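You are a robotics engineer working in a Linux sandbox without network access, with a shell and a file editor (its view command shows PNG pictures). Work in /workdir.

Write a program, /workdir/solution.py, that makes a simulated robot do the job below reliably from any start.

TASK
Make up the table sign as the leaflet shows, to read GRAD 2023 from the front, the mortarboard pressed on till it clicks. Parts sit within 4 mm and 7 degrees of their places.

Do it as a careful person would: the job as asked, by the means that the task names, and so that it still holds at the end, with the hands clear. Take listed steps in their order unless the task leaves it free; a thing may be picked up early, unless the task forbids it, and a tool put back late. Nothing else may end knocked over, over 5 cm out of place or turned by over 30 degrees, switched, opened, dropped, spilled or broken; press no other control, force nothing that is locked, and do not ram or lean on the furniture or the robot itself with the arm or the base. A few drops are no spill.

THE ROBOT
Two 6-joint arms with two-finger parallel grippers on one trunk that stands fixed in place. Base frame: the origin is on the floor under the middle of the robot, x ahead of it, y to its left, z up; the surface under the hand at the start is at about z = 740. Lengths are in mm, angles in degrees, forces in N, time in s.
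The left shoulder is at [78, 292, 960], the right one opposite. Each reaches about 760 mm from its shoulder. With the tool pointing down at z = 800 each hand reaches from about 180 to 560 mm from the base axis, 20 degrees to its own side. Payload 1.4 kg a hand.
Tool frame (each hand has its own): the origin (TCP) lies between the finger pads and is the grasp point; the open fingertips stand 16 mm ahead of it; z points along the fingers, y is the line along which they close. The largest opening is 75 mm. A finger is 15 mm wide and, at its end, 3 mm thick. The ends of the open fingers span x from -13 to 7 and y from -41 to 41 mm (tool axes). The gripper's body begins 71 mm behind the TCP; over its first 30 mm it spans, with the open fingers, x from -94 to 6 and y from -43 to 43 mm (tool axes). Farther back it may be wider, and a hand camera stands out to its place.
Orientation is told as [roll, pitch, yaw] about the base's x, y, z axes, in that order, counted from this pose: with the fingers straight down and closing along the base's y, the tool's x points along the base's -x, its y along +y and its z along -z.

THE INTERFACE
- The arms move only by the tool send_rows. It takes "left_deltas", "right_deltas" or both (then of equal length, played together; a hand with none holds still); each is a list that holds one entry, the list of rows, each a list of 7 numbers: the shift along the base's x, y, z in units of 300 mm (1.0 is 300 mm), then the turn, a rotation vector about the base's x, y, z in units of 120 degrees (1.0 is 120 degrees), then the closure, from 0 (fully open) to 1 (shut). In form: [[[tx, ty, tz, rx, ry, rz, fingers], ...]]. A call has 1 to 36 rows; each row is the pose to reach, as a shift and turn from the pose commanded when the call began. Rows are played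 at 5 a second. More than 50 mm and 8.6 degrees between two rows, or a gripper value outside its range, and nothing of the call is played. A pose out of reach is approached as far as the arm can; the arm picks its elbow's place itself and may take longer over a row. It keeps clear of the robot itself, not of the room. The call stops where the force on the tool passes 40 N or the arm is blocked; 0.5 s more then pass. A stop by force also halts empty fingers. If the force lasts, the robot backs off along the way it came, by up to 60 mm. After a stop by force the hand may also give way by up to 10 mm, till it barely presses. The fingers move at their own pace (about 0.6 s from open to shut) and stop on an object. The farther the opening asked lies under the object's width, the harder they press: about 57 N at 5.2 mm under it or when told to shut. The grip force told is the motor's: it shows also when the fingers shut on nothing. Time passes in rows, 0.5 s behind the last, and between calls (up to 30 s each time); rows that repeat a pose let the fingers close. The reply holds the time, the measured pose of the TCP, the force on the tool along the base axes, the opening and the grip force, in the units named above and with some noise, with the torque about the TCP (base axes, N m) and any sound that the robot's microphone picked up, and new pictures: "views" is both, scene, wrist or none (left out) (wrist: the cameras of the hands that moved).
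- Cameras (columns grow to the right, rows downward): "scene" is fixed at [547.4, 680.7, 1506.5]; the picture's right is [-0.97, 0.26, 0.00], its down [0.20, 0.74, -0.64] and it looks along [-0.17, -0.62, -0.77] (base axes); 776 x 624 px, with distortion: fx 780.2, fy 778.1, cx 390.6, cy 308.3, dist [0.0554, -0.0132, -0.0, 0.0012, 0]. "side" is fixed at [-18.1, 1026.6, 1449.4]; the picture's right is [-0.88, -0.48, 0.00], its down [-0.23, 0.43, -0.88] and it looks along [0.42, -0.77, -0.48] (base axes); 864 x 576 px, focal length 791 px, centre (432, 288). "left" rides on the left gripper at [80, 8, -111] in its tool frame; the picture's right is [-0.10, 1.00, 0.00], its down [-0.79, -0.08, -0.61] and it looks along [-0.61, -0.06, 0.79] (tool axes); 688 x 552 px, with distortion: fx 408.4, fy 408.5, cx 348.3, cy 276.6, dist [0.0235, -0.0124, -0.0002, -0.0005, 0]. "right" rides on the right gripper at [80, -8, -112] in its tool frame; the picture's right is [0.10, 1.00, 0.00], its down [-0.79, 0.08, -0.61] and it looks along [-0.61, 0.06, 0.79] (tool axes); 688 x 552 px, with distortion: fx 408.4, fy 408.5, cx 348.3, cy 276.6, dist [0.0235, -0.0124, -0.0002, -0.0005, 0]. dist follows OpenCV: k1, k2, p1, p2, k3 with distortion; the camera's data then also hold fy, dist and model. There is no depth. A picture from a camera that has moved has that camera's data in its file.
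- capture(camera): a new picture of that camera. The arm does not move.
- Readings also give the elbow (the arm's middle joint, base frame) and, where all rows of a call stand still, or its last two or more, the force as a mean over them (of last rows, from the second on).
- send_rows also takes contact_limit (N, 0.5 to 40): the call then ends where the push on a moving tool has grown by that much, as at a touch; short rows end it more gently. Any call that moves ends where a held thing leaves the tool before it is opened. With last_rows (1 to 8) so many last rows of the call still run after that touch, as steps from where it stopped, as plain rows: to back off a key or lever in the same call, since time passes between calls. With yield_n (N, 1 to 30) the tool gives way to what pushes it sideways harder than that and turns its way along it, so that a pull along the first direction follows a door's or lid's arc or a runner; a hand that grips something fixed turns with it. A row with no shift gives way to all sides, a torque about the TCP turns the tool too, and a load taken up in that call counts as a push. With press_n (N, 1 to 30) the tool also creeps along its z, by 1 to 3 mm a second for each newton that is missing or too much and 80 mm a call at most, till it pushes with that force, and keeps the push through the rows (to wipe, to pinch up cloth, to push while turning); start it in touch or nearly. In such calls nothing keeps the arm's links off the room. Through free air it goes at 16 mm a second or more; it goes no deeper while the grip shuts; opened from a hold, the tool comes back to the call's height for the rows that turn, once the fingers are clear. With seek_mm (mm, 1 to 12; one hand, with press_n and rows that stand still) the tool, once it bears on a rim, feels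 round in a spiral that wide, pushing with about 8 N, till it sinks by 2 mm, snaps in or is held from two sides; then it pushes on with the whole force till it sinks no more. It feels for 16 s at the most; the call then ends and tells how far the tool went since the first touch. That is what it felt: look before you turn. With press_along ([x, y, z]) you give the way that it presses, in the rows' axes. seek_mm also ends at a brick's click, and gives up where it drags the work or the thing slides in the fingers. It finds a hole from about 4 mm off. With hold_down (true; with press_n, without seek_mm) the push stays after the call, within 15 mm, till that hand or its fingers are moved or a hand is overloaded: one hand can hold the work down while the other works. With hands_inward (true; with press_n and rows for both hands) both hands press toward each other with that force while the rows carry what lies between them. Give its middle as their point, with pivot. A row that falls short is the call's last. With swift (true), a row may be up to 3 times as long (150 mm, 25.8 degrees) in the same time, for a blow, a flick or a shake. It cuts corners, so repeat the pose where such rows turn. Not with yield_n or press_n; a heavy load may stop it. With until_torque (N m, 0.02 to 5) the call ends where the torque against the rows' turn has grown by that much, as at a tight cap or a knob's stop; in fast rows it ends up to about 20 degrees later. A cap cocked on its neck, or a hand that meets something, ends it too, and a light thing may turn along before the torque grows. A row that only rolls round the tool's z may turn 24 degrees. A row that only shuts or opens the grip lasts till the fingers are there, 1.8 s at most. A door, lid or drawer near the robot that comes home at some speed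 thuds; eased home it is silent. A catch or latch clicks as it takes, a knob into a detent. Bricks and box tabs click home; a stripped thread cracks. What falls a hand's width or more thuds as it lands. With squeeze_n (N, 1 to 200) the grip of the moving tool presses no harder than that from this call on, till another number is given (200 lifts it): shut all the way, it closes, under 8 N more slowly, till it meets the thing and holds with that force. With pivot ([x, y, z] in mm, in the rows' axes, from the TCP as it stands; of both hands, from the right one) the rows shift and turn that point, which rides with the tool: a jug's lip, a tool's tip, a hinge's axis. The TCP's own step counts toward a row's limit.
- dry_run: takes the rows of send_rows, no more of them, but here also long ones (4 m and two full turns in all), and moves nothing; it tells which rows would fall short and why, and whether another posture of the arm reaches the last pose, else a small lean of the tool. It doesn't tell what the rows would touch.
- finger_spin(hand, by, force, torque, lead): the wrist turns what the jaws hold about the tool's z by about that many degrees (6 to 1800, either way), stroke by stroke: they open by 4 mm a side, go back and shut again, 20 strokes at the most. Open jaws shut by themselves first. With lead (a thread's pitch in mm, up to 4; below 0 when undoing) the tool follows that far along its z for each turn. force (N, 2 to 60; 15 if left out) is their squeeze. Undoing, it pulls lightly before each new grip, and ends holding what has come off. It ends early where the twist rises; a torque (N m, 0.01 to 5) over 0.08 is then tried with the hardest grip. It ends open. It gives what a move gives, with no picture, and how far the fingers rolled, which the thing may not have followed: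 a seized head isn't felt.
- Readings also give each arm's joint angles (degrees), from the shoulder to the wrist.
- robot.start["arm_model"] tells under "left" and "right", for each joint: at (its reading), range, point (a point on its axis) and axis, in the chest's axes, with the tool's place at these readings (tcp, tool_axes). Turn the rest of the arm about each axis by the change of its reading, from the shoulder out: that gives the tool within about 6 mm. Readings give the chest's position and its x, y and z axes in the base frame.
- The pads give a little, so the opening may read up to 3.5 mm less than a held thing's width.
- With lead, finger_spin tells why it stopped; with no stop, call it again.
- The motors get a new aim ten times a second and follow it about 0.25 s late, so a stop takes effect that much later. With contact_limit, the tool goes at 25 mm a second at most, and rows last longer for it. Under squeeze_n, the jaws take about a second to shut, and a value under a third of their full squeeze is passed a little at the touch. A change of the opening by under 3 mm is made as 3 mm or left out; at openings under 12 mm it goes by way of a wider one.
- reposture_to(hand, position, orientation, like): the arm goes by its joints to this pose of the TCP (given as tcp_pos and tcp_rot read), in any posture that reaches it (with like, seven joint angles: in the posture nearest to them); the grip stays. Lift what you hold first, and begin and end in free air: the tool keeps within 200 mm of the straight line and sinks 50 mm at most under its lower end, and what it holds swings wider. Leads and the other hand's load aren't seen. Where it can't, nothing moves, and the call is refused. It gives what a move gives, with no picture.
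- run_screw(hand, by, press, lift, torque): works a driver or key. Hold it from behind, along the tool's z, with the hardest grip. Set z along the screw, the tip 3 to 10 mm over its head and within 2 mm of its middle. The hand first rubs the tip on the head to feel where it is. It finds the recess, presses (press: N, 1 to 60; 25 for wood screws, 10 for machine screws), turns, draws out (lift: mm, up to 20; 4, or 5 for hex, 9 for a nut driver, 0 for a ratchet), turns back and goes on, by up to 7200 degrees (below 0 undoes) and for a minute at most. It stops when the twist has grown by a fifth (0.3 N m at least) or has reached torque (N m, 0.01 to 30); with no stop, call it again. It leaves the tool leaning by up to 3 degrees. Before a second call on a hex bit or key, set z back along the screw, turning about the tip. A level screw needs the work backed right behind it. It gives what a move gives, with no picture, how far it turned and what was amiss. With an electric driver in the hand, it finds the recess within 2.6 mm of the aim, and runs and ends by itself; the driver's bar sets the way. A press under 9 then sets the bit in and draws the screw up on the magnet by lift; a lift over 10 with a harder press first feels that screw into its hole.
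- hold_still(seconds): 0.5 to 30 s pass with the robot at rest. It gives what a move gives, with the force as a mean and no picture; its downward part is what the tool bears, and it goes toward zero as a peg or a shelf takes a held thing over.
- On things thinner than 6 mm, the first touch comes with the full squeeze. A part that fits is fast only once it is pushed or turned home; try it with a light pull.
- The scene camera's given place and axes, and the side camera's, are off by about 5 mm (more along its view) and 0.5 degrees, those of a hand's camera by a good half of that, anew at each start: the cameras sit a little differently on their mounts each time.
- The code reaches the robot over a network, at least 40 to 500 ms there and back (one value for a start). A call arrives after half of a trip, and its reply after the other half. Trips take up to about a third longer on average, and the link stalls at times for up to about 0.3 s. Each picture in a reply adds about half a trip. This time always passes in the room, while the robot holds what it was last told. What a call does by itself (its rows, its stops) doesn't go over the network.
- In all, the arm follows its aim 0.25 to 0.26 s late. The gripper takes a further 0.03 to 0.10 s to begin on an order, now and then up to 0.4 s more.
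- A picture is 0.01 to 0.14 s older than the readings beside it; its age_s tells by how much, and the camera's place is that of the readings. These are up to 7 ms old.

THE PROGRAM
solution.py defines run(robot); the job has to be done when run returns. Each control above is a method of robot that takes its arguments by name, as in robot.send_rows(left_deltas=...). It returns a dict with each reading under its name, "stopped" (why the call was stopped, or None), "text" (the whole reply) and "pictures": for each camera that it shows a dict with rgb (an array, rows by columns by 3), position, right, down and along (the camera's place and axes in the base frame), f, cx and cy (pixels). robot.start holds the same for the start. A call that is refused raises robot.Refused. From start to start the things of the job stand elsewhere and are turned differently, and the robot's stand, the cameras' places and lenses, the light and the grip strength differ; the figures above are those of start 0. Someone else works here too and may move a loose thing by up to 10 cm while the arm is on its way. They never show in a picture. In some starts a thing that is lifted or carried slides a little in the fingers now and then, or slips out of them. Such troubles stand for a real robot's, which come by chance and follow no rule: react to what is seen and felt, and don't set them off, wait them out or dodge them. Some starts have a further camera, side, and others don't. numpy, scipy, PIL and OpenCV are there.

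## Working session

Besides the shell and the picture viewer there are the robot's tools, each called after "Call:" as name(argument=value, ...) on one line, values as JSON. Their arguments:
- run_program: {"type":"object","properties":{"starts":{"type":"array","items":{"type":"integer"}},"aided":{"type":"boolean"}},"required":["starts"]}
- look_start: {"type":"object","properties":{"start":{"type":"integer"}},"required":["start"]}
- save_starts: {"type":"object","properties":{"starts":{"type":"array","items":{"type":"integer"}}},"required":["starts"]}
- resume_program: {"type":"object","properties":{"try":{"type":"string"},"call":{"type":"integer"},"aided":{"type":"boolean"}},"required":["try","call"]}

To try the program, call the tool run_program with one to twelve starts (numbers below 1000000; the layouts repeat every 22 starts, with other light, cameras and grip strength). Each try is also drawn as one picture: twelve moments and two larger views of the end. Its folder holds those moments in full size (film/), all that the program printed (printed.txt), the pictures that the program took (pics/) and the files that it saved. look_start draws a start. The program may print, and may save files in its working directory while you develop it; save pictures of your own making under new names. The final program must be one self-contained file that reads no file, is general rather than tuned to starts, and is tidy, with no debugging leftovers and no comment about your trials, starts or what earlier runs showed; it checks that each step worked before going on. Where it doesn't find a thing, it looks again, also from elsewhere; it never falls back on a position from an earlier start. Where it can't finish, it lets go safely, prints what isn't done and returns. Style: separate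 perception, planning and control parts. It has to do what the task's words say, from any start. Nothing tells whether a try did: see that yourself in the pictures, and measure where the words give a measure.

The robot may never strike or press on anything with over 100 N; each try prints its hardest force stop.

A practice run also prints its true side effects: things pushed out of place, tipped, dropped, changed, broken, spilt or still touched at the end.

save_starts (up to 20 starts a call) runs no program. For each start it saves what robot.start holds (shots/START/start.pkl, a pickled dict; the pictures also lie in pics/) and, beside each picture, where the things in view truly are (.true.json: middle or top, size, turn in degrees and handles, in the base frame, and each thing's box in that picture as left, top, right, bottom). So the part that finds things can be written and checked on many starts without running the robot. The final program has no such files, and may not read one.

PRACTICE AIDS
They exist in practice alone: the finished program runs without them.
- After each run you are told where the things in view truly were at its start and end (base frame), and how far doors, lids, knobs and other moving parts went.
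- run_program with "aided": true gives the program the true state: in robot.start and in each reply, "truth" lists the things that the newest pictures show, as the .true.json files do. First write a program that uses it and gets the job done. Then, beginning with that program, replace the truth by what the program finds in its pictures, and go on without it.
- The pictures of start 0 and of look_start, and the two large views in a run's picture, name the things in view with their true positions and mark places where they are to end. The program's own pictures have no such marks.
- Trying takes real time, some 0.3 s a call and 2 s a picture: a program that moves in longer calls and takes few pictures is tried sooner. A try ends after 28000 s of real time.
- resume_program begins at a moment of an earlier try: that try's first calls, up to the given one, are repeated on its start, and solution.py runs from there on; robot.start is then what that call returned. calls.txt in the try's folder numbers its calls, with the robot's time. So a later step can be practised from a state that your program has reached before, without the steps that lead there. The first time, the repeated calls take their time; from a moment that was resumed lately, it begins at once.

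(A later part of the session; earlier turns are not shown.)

View /tmp/m.png

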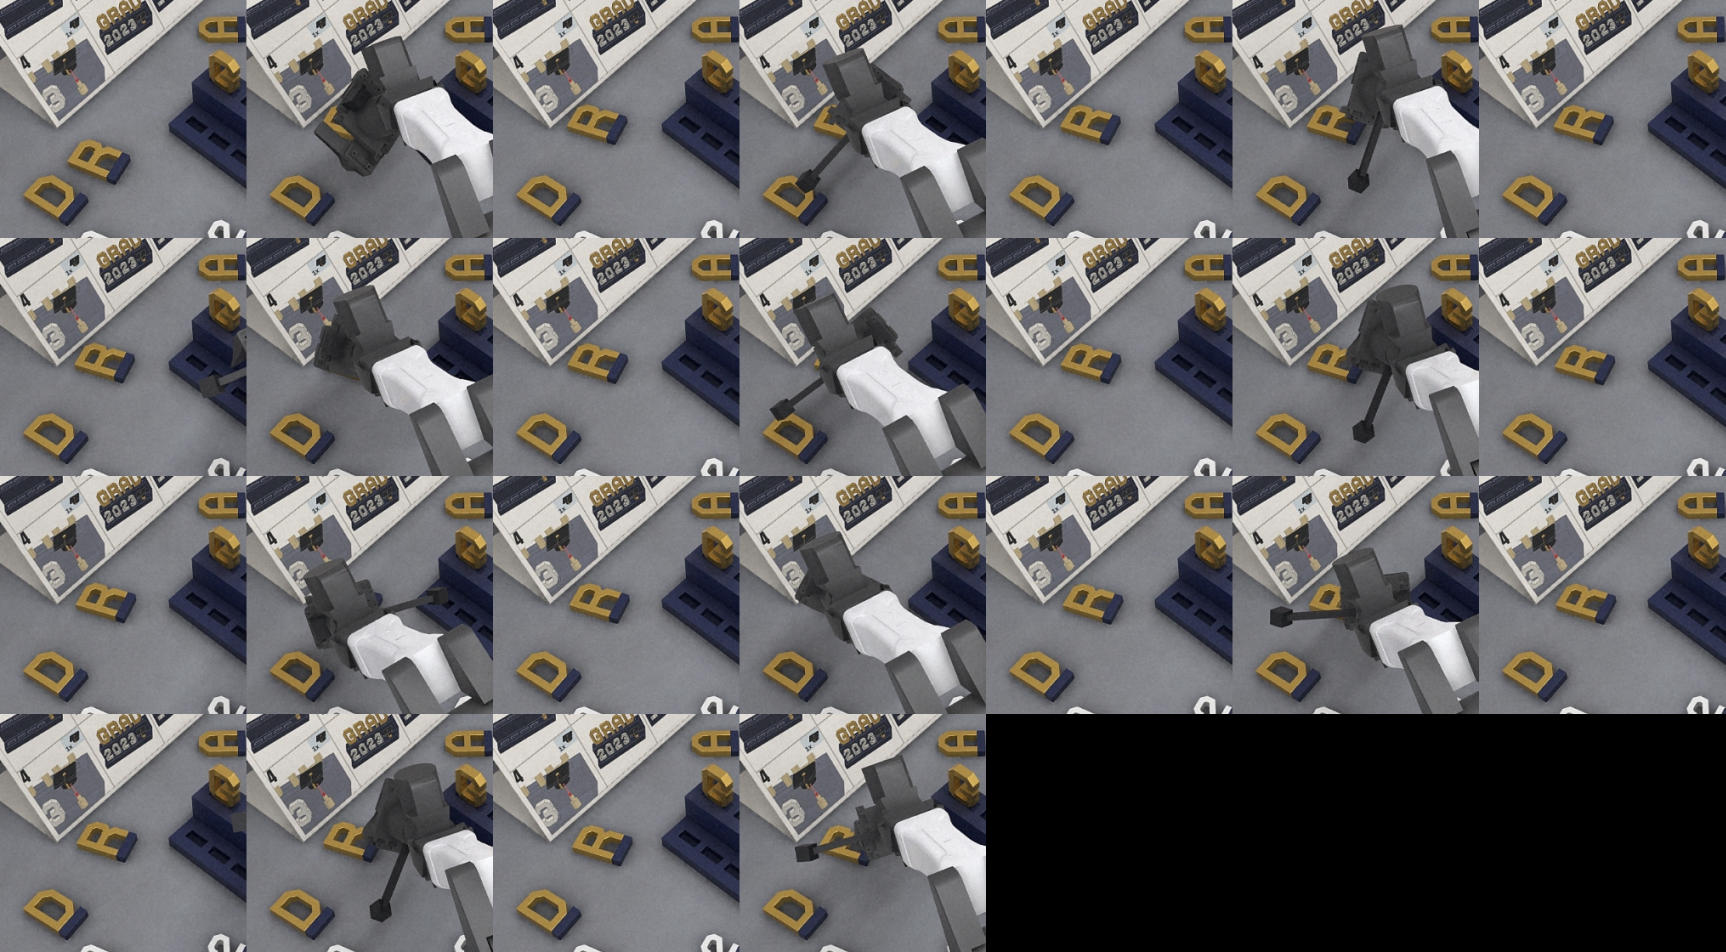

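View /tmp/m2.png

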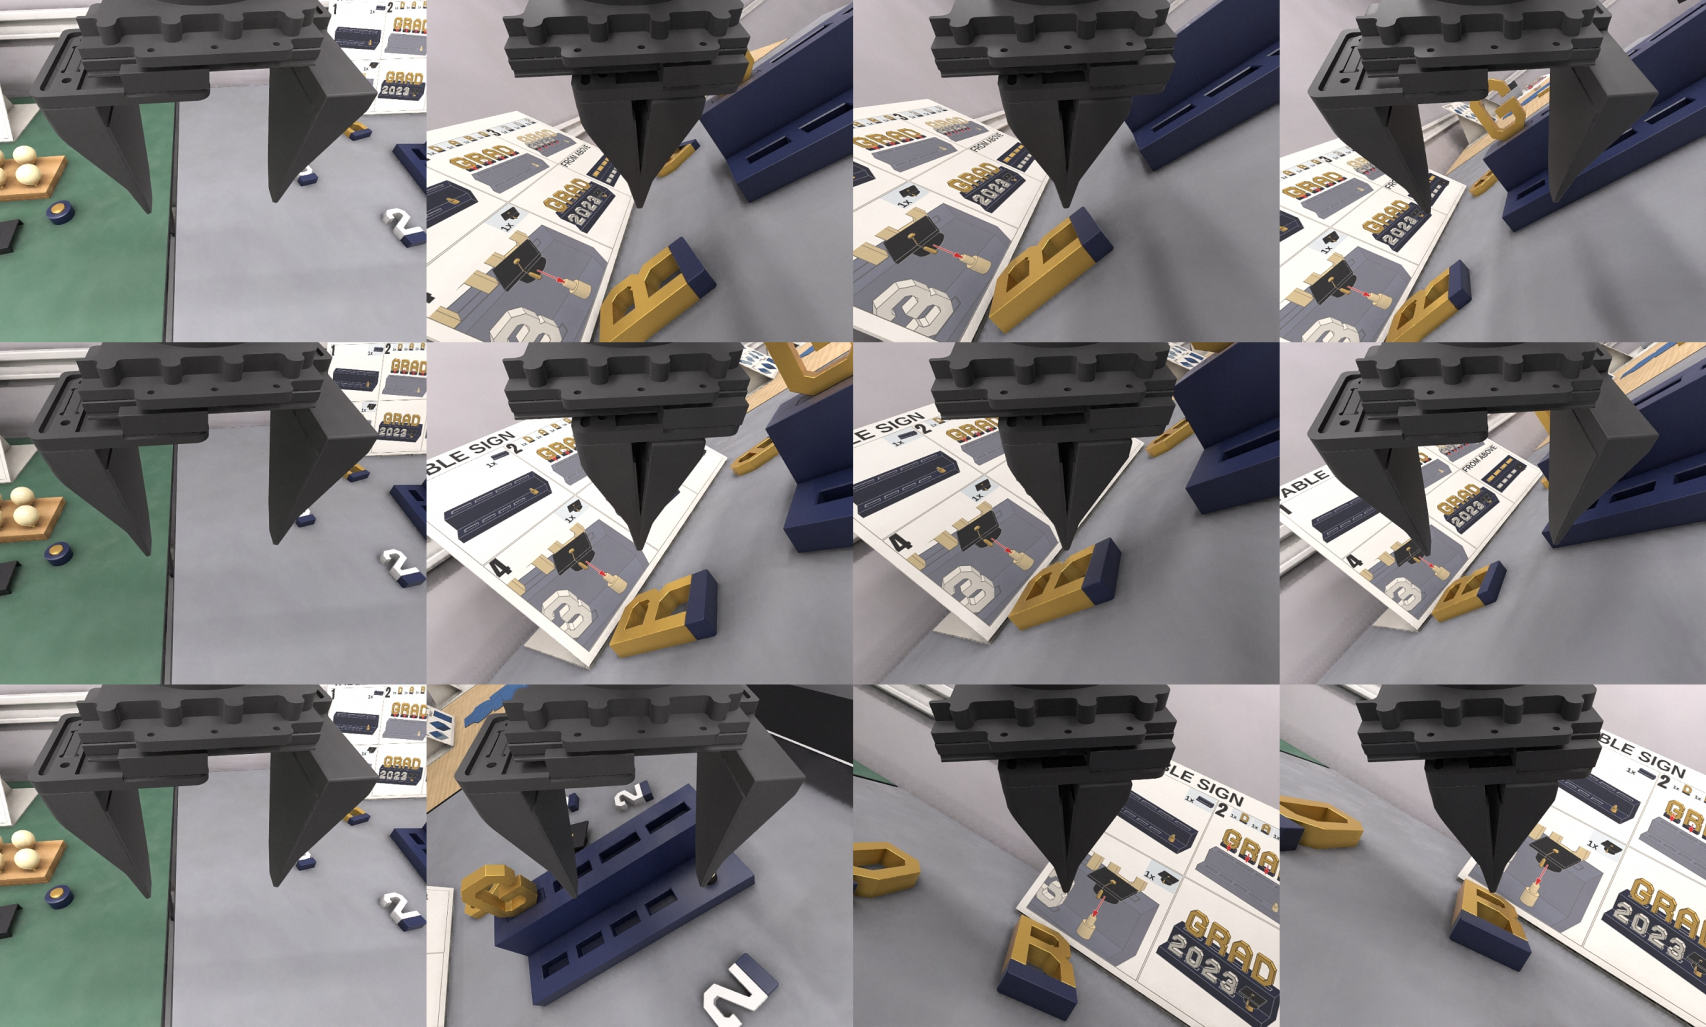

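```bash
cd /workdir && grep -c "drawn into the open" runs/*/printed.txt | grep -v ':0'; grep -c "no way to move" runs/*/printed.txt | grep -v ':0'; cat src/f_space.py; cat src/b_shapes.py
```

```text
runs/021_start47/printed.txt:1
runs/026_start206/printed.txt:2
runs/030_start217/printed.txt:5
runs/037_start265/printed.txt:2
runs/037_start267/printed.txt:1
runs/039_start296/printed.txt:10
runs/016_start47/printed.txt:11
runs/024_start125/printed.txt:10
runs/031_start234/printed.txt:7


# ======================================================================================
# Planning: room to move
# ======================================================================================

FAR = 60.0
# From careful to bold: the clearance on the way, how fast it has to grow away from a cramped end,
# and how many random waypoints are tried.
ROUTE_TERMS = ((22, 0.25, 0), (22, 0.25, 25), (22, 0.25, 60), (22, 0.08, 25), (10, 0.03, 60))
ARM_BERTH = 18.0
PARKED = np.array([-20.0, -5.0, 100.0, 78.0, 90.0, -20.0])

Load = collections.namedtuple("Load", "shape local")


def block(low, high):
    return Shape(low, high, lambda points: box_distance(points, low, high)), np.eye(4)


# The table, the robot's stand and trunk, and the wall.
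FIXTURES = [block((-900, -1500, 0), (1500, 1500, TABLE_Z)),
            block((-900, -560, 0), (170, 560, 880)),
            block((-900, -520, 0), (140, 520, 1020)),
            block((950, -1500, 0), (1500, 1500, 2500))]


def swollen(bodies, by):
    def swell(shape):
        return Shape(shape.low - by, shape.high + by, lambda points: shape.distance(points) - by)

    return [(swell(shape), T) for shape, T in bodies]


def filled(bodies):
    """The bodies, with the holes of the characters closed."""
    return [(block(shape.low, shape.high)[0] if shape.is_plate else shape, T)
            for shape, T in bodies]


def gaps_to(bodies, points, radii=0.0):
    """For each stack of balls, how far it is from the nearest of the bodies, up to FAR."""
    reach = FAR + np.max(radii)
    radii = np.broadcast_to(radii, points.shape[:-1])
    gaps = np.full(len(points), FAR)
    lows, highs = points.min(1), points.max(1)
    for shape, T in bodies:
        corners = apply(T, shell(shape.low, shape.high, 1e9))
        near = ((lows < corners.max(0) + reach) & (highs > corners.min(0) - reach)).all(1)
        local = apply(inverse(T), points[near])
        gap = box_distance(local, shape.low, shape.high) - radii[near]
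        close = gap < FAR / 2
        gap[close] = shape.distance(local[close]) - radii[near][close]
        gaps[near] = np.minimum(gaps[near], gap.min(1))
    return gaps


def gripper_gaps(bodies, tools, opening):
    """The clearance of a gripper at a stack of poses; its rear is given a wider berth."""
    balls = gripper_balls(round(opening))
    berth = 0.03 * np.linalg.norm(balls[:, [0, 2]] - (0, 16), axis=1)
    return gaps_to(bodies, apply(tools, balls[:, :3]), balls[:, 3] + berth)


def link_gaps(bodies, frames):
    """The clearance of forearm and wrist, for a stack of an arm's link frames."""
    elbow, end, wrist = frames[1:4, :, :3, 3]
    motor = wrist + 58 * frames[2, :, :3, 0]
    balls = np.stack([0.5 * elbow + 0.5 * end, 0.25 * elbow + 0.75 * end, end, wrist, motor], 1)
    return gaps_to(bodies, balls, 55.0)


class Space:
    """The room that an arm has among some bodies, with its opening and what it holds."""

    def __init__(self, arm, bodies, opening, load=None):
        self.arm, self.bodies, self.opening, self.load = arm, bodies + FIXTURES, opening, load

    def gaps(self, qs):
        """The clearance at each row of joint readings."""
        frames = self.arm.frames(qs)
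        gaps = np.minimum(gripper_gaps(self.bodies, frames[-1], self.opening),
                          link_gaps(self.bodies, frames))
        if self.load is not None:
            hull = apply(frames[-1] @ self.load.local, self.load.shape.hull)
            gaps = np.minimum(gaps, gaps_to(self.bodies, hull))
        return gaps

    def raised(self, q):
        """Readings that hold the tool higher than q does, and nearer the shoulder."""
        T = self.arm.frames(q)[-1]
        inward = unit((60, 300 * side_of(self.arm.hand), T[2, 3]) - T[:3, 3])
        moves = [shift(*(up * Z + back * inward)) @ T
                 for up, back in ((50, 0), (110, 0), (110, 60), (180, 60), (0, 80))]
        qs = self.arm.angles(np.array(moves + [T @ shift(z=-70)]))
        return list(qs[joint_room(qs) > 2])

    def route(self, goal, random):
        """Joint readings to pass, in straight legs, from here to the goal; None if barred."""
        start = self.arm.q
        ends = np.array([start, goal])
        end_gaps = self.gaps(ends)
        end_points = self.arm.frames(ends)[-1][:, :3, 3]
        if end_gaps[1] < -12:
            return None

        def is_free(gap, growth, a, b):
            qs = np.linspace(a, b, int(abs(b - a).max() / 2.5) + 2)
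            away = np.linalg.norm(self.arm.frames(qs)[-1][:, None, :3, 3] - end_points, axis=-1)
            near_ends = np.minimum(0.8 * end_gaps, end_gaps) - 1 + growth * away
            return np.all(self.gaps(qs) >= np.minimum(gap, near_ends.min(1)))

        vias = self.raised(start) + self.raised(goal) + self.raised((start + goal) / 2) + [PARKED]
        for gap, growth, extra in ROUTE_TERMS:
            drawn = random.uniform(ends.min(0) - 25, ends.max(0) + 25, (4 * extra + 1, 6))
            drawn = drawn[(joint_room(drawn) > 5) & (self.gaps(drawn) > gap)][:extra]
            route = shortest_route([start, goal] + vias + list(drawn),
                                   functools.partial(is_free, gap, growth))
            if route is not None:
                return route
        return None


def shortest_route(nodes, is_free):
    """The shortest way from the first node to the second, testing legs only as they are needed."""
    nodes = np.array(nodes)
    lengths = np.linalg.norm((nodes[:, None] - nodes) * (1, 1, 1, 0.6, 0.6, 0.3), axis=-1) + 10
    tested = set()
    for _ in range(150):
        before = csgraph.dijkstra(lengths, indices=0, return_predecessors=True)[1]
        if before[1] < 0:
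            break
        chain = [1]
        while chain[0] != 0:
            chain.insert(0, before[chain[0]])
        for leg in set(zip(chain, chain[1:])) - tested:
            if not is_free(*nodes[list(leg)]):
                lengths[leg] = lengths[leg[::-1]] = 0
                break
            tested.add(leg)
        else:
            return nodes[chain[1:]]
    return None


# ======================================================================================
# Planning: ways to take hold
# ======================================================================================

TIP_HEIGHT = 3.0

# The tool's pose in the thing's frame, the width that it grips, the opening with which it comes
# and goes, and a cost.
Grasp = collections.namedtuple("Grasp", "local width opening cost")


def jaws(point, closing, outward, width, gapes, cost=0.0, pad=9.0):
    """The grasps, either way round, that pinch a point from the outward side."""
    return [Grasp(pose(np.c_[np.cross(outward, y), y, -outward], point + pad * outward), width,
                  min(width + gape, FULL_OPENING), cost + 3.0 * i)
            for y in (closing, -closing) for i, gape in enumerate(gapes)]


def leaning(axis, toward, angle):
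    return axis * np.cos(angle * RAD) + toward * np.sin(angle * RAD)


@functools.lru_cache(None)
def seating_grasps(kind):
    """The grasps with which a part can be set in its seat."""
    if kind == "cap":
        middle = Z * (BOARD_LOW + BOARD_TOP) / 2
        return [grasp for lean in range(-50, 51, 10) for grasp in
                jaws(middle, X, leaning(Z, Y, lean), 2 * BOARD, (21, 10), abs(lean) / 8, pad=5.0)]
    top = Z * (shape_of(kind).high[2] - 9)
    return [grasp for lean in range(-40, 41, 10) for grasp in
            jaws(top, Y, leaning(Z, X, lean), 2 * HALF_THICKNESS, (14,), abs(lean) / 5, pad=0.0)]


@functools.lru_cache(None)
def picking_grasps(kind):
    """The grasps with which a part can be taken from the table, however it rests."""
    grasps = list(seating_grasps(kind))
    if kind == "cap":
        for angle, lean in itertools.product((-50, 50), range(-40, 41, 20)):
            closing = leaning(X, Y, angle)
            outward = leaning(-Z, np.cross(Z, closing), lean)
            grasps += jaws(Z * 2.5, closing, outward, 2 * CROWN, (20,), 5.0)
        for side, closing, least in ((-X, Y, 0), (X, Y, 0), (-Y, X, 60), (Y, X, 60)):
            point = Z * (BOARD_LOW + BOARD_TOP) / 2 + 14 * side
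            for lean in range(least, 121, 10):
                grasps += jaws(point, closing, leaning(Z, side, lean), 2 * BOARD, (21,),
                               8 + lean / 15, pad=5.0)
        return grasps
    half, _, height = shape_of(kind).high
    for face, lean in itertools.product((-Y, Y), (*range(-50, 41, 10), 45, 50)):
        depth = TIP_HEIGHT - HALF_THICKNESS + 7 * (np.cos(lean * RAD) + abs(np.sin(lean * RAD)))
        for z, cost in ((FOOT / 2 + 1, 0.0), (height - 0.75 * half, 6.0)):
            grasps += jaws(z * Z + depth * face, X, leaning(face, -Z, lean), 2 * half, (22, 10),
                           cost + abs(lean - 20) / 15)
    for angle in range(50, 311, 20):
        foot = np.array([(half - 10) * np.sin(angle * RAD), 0, FOOT / 2 + 1])
        grasps += jaws(foot, Y, leaning(Z, X, angle), 2 * HALF_THICKNESS, (20,), 3.0, pad=5.0)
    return grasps


@functools.lru_cache(None)
def sliding_grasps():
    """The grasps by which the plinth is slid: across its upper tier, or between two slots."""
    grasps = []
    for lean in range(-45, 46, 15):
        for x in range(-120, 121, 40):
            grasps += jaws(np.array([x, 30, UPPER_TIER - 14]), Y, leaning(Z, X, lean), 60.0, (15,),
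                           abs(x) / 20)
        for x in (-66, 0, 66) if abs(lean) >= 30 else ():
            grasps += jaws(np.array([x, 30, UPPER_TIER + 3.5]), X, leaning(Z, Y, lean), 13.4, (24,),
                           6 + abs(x) / 10)
    return grasps


def touches(shape, T):
    """The poses, as grasps, in which shut fingertips hover over the flat top of a thing at T."""
    points, normals = shape.surface
    tops = points[normals @ T[2, :3] > 0.9]
    placed = apply(T, tops)
    merits = placed[:, 2] - shape.distance(tops - 6 * T[2, :3]) - 0.02 * placed[:, 0]
    over = inverse(T) @ shift(*placed[merits.argmax()] + 8 * Z) if len(tops) else None
    return [Grasp(over @ rot_z(yaw) @ rot_y(-lean) @ DOWN @ rot_z(roll) @ shift(z=-16), 0.0, 0.0,
                  lean / 10)
            for yaw in range(-90, 91, 15) for lean in range(0, 61, 10) for roll in range(0, 360, 45)
            if over is not None]


# ======================================================================================
# Models: the parts of the kit
# ======================================================================================

GOLD, WHITE, NAVY, BLACK = range(4)
CREASE, FOLD, SMOOTH = range(3)

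FOOT = 15.0
HALF_THICKNESS = 8.0
LOWER_TIER, UPPER_TIER = 24.0, 78.0
PEG = (104.0, -36.0)
POST_TOP, PIN_TOP = 40.0, 53.5
BOARD, BOARD_LOW, BOARD_TOP, BUTTON_TOP, CROWN = 27.0, 18.0, 22.0, 23.5, 18.0

# Outlines over the foot, seen from the front, with the matter on their left.
OUTLINES = {
    "G": [[(-14.5, 15), (14.5, 15), (26, 26.8), (26, 53.4), (-2.8, 53.4), (-2.8, 41.3),
           (14, 41.3), (14, 31.6), (9.5, 27), (-9.5, 27), (-14, 31.6), (-14, 70.4), (-9.3, 75),
           (9.3, 75), (14, 70.4), (14, 60.5), (26, 60.5), (26, 75.1), (14.5, 87), (-14.5, 87),
           (-26, 75.1), (-26, 26.8)]],
    "R": [[(-26, 15), (-14, 15), (-14, 43.8), (5.7, 43.8), (14, 36.2), (14, 15), (26, 15),
           (26, 41.6), (18.9, 48.1), (26, 54.6), (26, 75.2), (14.6, 87), (-26, 87)],
          [(-14, 55.8), (-14, 75), (9.5, 75), (14, 70.1), (14, 59.6), (9.9, 55.8)]],
    "A": [[(-26, 15), (-14, 15), (-14, 40.2), (14, 40.2), (14, 15), (26, 15), (26, 70.1),
           (10.7, 87), (-10.7, 87), (-26, 70.1)],
          [(-14, 52.2), (-14, 65.6), (-5.4, 75), (5.4, 75), (14, 65.6), (14, 52.2)]],
    "D": [[(-26, 15), (10.5, 15), (26, 30.5), (26, 71.5), (10.5, 87), (-26, 87)],
          [(-14, 27), (-14, 75), (5.6, 75), (14, 66.6), (14, 35.4), (5.6, 27)]],
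    "2": [[(-18, 15), (18, 15), (18, 24), (-9, 24), (-9, 27.6), (18, 43.2), (18, 56.6), (10, 65),
           (-10, 65), (-18, 56.6), (-18, 47.8), (-9, 47.8), (-9, 53.1), (-6.1, 56), (6.1, 56),
           (9, 53.1), (9, 48.4), (-18, 32.8)]],
    "0": [[(-10, 15), (10, 15), (18, 23.5), (18, 56.5), (10, 65), (-10, 65), (-18, 56.5),
           (-18, 23.5)],
          [(-9, 27), (-9, 53), (-6.1, 56), (6.1, 56), (9, 53), (9, 27), (6.1, 24), (-6.1, 24)]],
    "3": [[(-10, 15), (10, 15), (18, 23.5), (18, 37), (15, 40), (18, 43), (18, 56.5), (10, 65),
           (-10, 65), (-18, 56.5), (-18, 49.5), (-9, 49.5), (-9, 53.1), (-6.1, 56), (6.1, 56),
           (9, 53.1), (9, 47.1), (6, 44.5), (-6, 44.5), (-6, 35.5), (6, 35.5), (9, 33), (9, 27),
           (6.1, 24), (-6.1, 24), (-9, 27), (-9, 30.5), (-18, 30.5), (-18, 23.5)]],
}

# The drawings and titles on the leaflet: their corners on the sheet, and how dark they are.
PRINT = [((75, 167), (195, 215), 1.3), ((-52, 150), (52, 233), 0.55),
         ((-195, 150), (-77, 215), 0.5), ((78, 8), (202, 102), 0.6), ((-53, 76), (47, 106), 0.6),
         ((-58, 30), (60, 76), 1.1), ((-195, 38), (-76, 88), 1.1), ((40, 275), (198, 295), 0.5),
         ((-198, 120), (-72, 135), 0.4)]

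# The leaflet's steps in their order: the kind of part, and its seat in the plinth's frame.
# That frame lies under the plinth's middle; x runs along the rows and y to the back.
SEATS = ([(kind, shift(-99 + 66 * i, 30, UPPER_TIER - FOOT)) for i, kind in enumerate("GRAD")]
         + [(kind, shift(-109 + 50 * i, -30, LOWER_TIER - FOOT)) for i, kind in enumerate("2023")]
         + [("cap", shift(*PEG, POST_TOP))])
KINDS = [kind for kind, _ in SEATS]


class Shape:
    """A rigid body: its edges, its distance function, its paint and the ways it can rest.

    An edge is a row of two ends, the normals of its two faces, its kind and its rounding.
    In a full turn about its z, its edges look alike so many times. A plate has two faces across y.
    """

    def __init__(self, low, high, distance, edges=(), paint=None, rests=(np.eye(4),), likes=1,
                 is_plate=False):
        self.low, self.high = np.array(low, float), np.array(high, float)
        self.centre = (self.low + self.high) / 2
        self.radius = np.linalg.norm(self.high - self.centre)
        self.distance, self.edges, self.paint, self.rests = distance, np.array(edges), paint, rests
        self.symmetries, self.is_plate = rot_z(np.arange(likes) * 360 / likes), is_plate

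    def grain(self):
        return max(2.0, self.radius / 35)

    def surface(self):
        """Points all over the body, with their normals."""
        points = lattice(self.low - 0.3, self.high + 0.3, 0.7 * self.grain)
        gap = self.distance(points)
        near = abs(gap) < 0.4 * self.grain
        points, gap = points[near], gap[near]
        normals = unit(np.stack([self.distance(points + 0.3 * axis)
                                 - self.distance(points - 0.3 * axis) for axis in (X, Y, Z)], 1))
        return points - gap[:, None] * normals, normals

    def paints(self):
        return self.paint(self.surface[0])

    def hull(self):
        return shell(self.low, self.high, self.radius / 4)

    def stances(self):
        """Those ways of resting in which the edges look different."""
        return [rest for i, rest in enumerate(self.rests)
                if not any(np.allclose(rest[2], (earlier @ alike)[2])
                           for earlier in self.rests[:i] for alike in self.symmetries)]

    def lowest(self, T):
        return apply(T, self.edges[:, :3])[:, 2].min()

    def resting(self, turned, x=0.0, y=0.0):
        """The pose, turned as given, that lays the body on the table with its middle at x, y."""
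        T = pose(turned[:3, :3])
        middle = apply(T, self.centre)
        return shift(x - middle[0], y - middle[1], TABLE_Z - self.lowest(T)) @ T


def prism_edges(outline, low, high, rounding=0.0, smooth=False, ends=(-1, 1)):
    """The edges of an outline that is drawn out along z."""
    edges = []
    sides = np.roll(outline, -1, 0) - outline
    normals = np.c_[unit(sides[:, ::-1] * (1, -1)), np.zeros(len(sides))]
    for i, (corner, side) in enumerate(zip(outline, sides)):
        for end in ends:
            z = low if end < 0 else high
            edges.append(np.r_[corner, z, corner + side, z, end * Z, normals[i], CREASE, rounding])
        convex = np.cross(normals[i - 1], normals[i])[2] > 0
        kind = SMOOTH if smooth else CREASE if convex else FOLD
        edges.append(np.r_[corner, low, corner, high, normals[i - 1], normals[i], kind,
                           rounding * (kind == CREASE)])
    return edges


def turned_edges(T, edges):
    edges = np.array(edges)
    vectors = edges[:, :12].reshape(-1, 3) @ T[:3, :3].T
    return list(np.c_[vectors.reshape(-1, 12), edges[:, 12:]])


def character_shape(kind, rounding=0.3):
    """A letter or numeral that stands on its foot at the origin and faces -y."""
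    outlines = [np.array(outline, float) for outline in OUTLINES[kind]]
    half, height = outlines[0].max(0)
    foot = np.array([(1.5 - half, 0), (half - 1.5, 0), (half, 1.5), (half, FOOT), (-half, FOOT),
                     (-half, 1.5)])
    edges = [edge for outline in outlines + [foot]
             for edge in prism_edges(outline, -HALF_THICKNESS, HALF_THICKNESS, rounding)]

    margin, scale = np.array([60.0, 40.0]), 4
    face = np.zeros((170 * scale, 120 * scale), np.uint8)
    for polygons in (outlines, [foot]):
        cv2.fillPoly(face, [np.round((p + margin) * scale).astype(np.int32) for p in polygons], 1)
    field = (ndimage.distance_transform_edt(1 - face) - ndimage.distance_transform_edt(face)
             + face) / scale

    def distance(points):
        cells = (points[..., [2, 0]] + margin[::-1]) * scale
        across = ndimage.map_coordinates(field, np.moveaxis(cells, -1, 0), order=1, mode="nearest")
        through = abs(points[..., 1]) - HALF_THICKNESS
        return (np.hypot(np.maximum(across, 0), np.maximum(through, 0))
                + np.minimum(np.maximum(across, through), 0))

    colour = GOLD if kind.isalpha() else WHITE
    rests = (rot_x(-90), rot_x(90), np.eye(4), rot_y(90), rot_y(-90), rot_y(180))
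    return Shape((-half, -HALF_THICKNESS, 0), (half, HALF_THICKNESS, height), distance,
                 turned_edges(rot_x(90), edges),
                 lambda points: np.where(points[:, 2] < FOOT + 0.1, NAVY, colour), rests,
                 likes=2 if kind in "A0" else 1, is_plate=True)


def cap_shape():
    """The mortarboard, standing on its crown with the tassel toward -y."""
    edges = (prism_edges(rectangle(-BOARD, -BOARD, BOARD, BOARD), BOARD_LOW, BOARD_TOP, 0.9)
             + prism_edges(circle((0, 0), CROWN), 0, BOARD_LOW, smooth=True, ends=(-1,))
             + prism_edges(circle((0, 0), 4.0, 10), BOARD_TOP, BUTTON_TOP, smooth=True, ends=(1,)))
    cord = [((0, -4, 22.5), (0, -28, 22.5), 0.9), ((0, -28.5, 14), (0, -28.5, 6), 2.5)]

    def trim(points):
        return np.minimum.reduce([cylinder_distance(points, (0, 0), 4.0, BOARD_TOP, BUTTON_TOP)]
                                 + [rod_distance(points, *rod) for rod in cord])

    def distance(points):
        board = box_distance(points, (-BOARD, -BOARD, BOARD_LOW), (BOARD, BOARD, BOARD_TOP))
        return np.minimum.reduce([board, cylinder_distance(points, (0, 0), CROWN, 0, BOARD_TOP),
                                  trim(points)])

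    on_its_sides = rot_y(heading((BOARD - CROWN, BOARD_LOW))) @ rot_z([0, 90, 180, 270])
    return Shape((-BOARD, -BOARD - 4, 0), (BOARD, BOARD + 4, BUTTON_TOP), distance, edges,
                 lambda points: np.where(trim(points) < 0.3, GOLD, BLACK),
                 rests=(np.eye(4), rot_x(180), *on_its_sides), likes=4)


def plinth_shape(rounding=0.6):
    """The stepped plinth with its eight slots and its peg."""
    profile = np.array([(-60, 2), (60, 2), (60, UPPER_TIER), (0, UPPER_TIER), (0, LOWER_TIER),
                        (-60, LOWER_TIER)], float)
    edges = turned_edges(pose(np.c_[Y, Z, X]), prism_edges(profile, -145, 145, rounding))
    edges += prism_edges(circle(PEG, 9), LOWER_TIER, POST_TOP, smooth=True)
    edges += prism_edges(circle(PEG, 5, 12), POST_TOP, PIN_TOP - 2, smooth=True, ends=())
    slots = []
    for kind, seat in SEATS[:8]:
        size = np.array([max(OUTLINES[kind][0])[0] + 0.3, HALF_THICKNESS + 0.3])
        middle, floor = seat[:2, 3], seat[2, 3]
        slots.append((np.r_[middle - size, floor], np.r_[middle + size, floor + FOOT + 5]))
        for inward, a, b in zip((Y, -X, -Y, X), range(4), (1, 2, 3, 0)):
            slope = unit(inward + Z)
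            for grow, z, faces, kind in ((1, FOOT, (Z, slope), CREASE), (0, 0, (Z, inward), FOLD),
                                         (0, FOOT - 1, (slope, inward), CREASE)):
                corners = rectangle(*(middle - size - grow), *(middle + size + grow))
                edges.append(np.r_[corners[a], floor + z, corners[b], floor + z, *faces, kind, 0])
    lows, highs = np.array(slots).transpose(1, 0, 2)

    def peg(points):
        return np.minimum(cylinder_distance(points, PEG, 9, LOWER_TIER, POST_TOP),
                          cylinder_distance(points, PEG, 4.8, LOWER_TIER, PIN_TOP))

    def distance(points):
        gap = np.minimum(box_distance(points, (-145, -60, 2), (145, 60, LOWER_TIER)),
                         box_distance(points, (-145, 0, 2), (145, 60, UPPER_TIER)))
        near = gap < 9
        gap[near] = np.maximum(gap[near], -box_distance(points[near, None], lows, highs).min(-1))
        return np.minimum(gap, peg(points))

    return Shape((-145, -60, 0), (145, 60, UPPER_TIER), distance, edges,
                 lambda points: np.where(peg(points) < 0.5, GOLD, NAVY))


def leaflet_shape():
    """The leaflet's stand: its lower edge lies along y, and it leans back toward +x."""
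    def distance(points):
        board = box_distance(apply(rot_y(-30), points), (0, -210, 0), (2, 210, 297))
        return np.minimum(board, box_distance(points, (0, -210, 0), (190, 210, 2)))

    return Shape((0, -210, 0), (190, 210, 260), distance)


@functools.lru_cache(None)
def shape_of(kind):
    makers = {"plinth": plinth_shape, "cap": cap_shape, "leaflet": leaflet_shape}
    return makers[kind]() if kind in makers else character_shape(kind)


@functools.lru_cache(None)
def sign_shape(steps):
    """The plinth with the parts of these steps in their seats, as one body."""
    plinth = shape_of("plinth")
    bodies = [(plinth, np.eye(4))] + [(shape_of(KINDS[step]), SEATS[step][1]) for step in steps]

    def gaps(points):
        return np.array([shape.distance(apply(inverse(T), points)) for shape, T in bodies])

    def paint(points):
        paints = [shape.paint(apply(inverse(T), points)) for shape, T in bodies]
        return np.choose(gaps(points).argmin(0), paints)

    high = np.max([apply(T, shape.high) for shape, T in bodies], 0)
    return Shape(plinth.low, high, lambda points: gaps(points).min(0), plinth.edges, paint)
```

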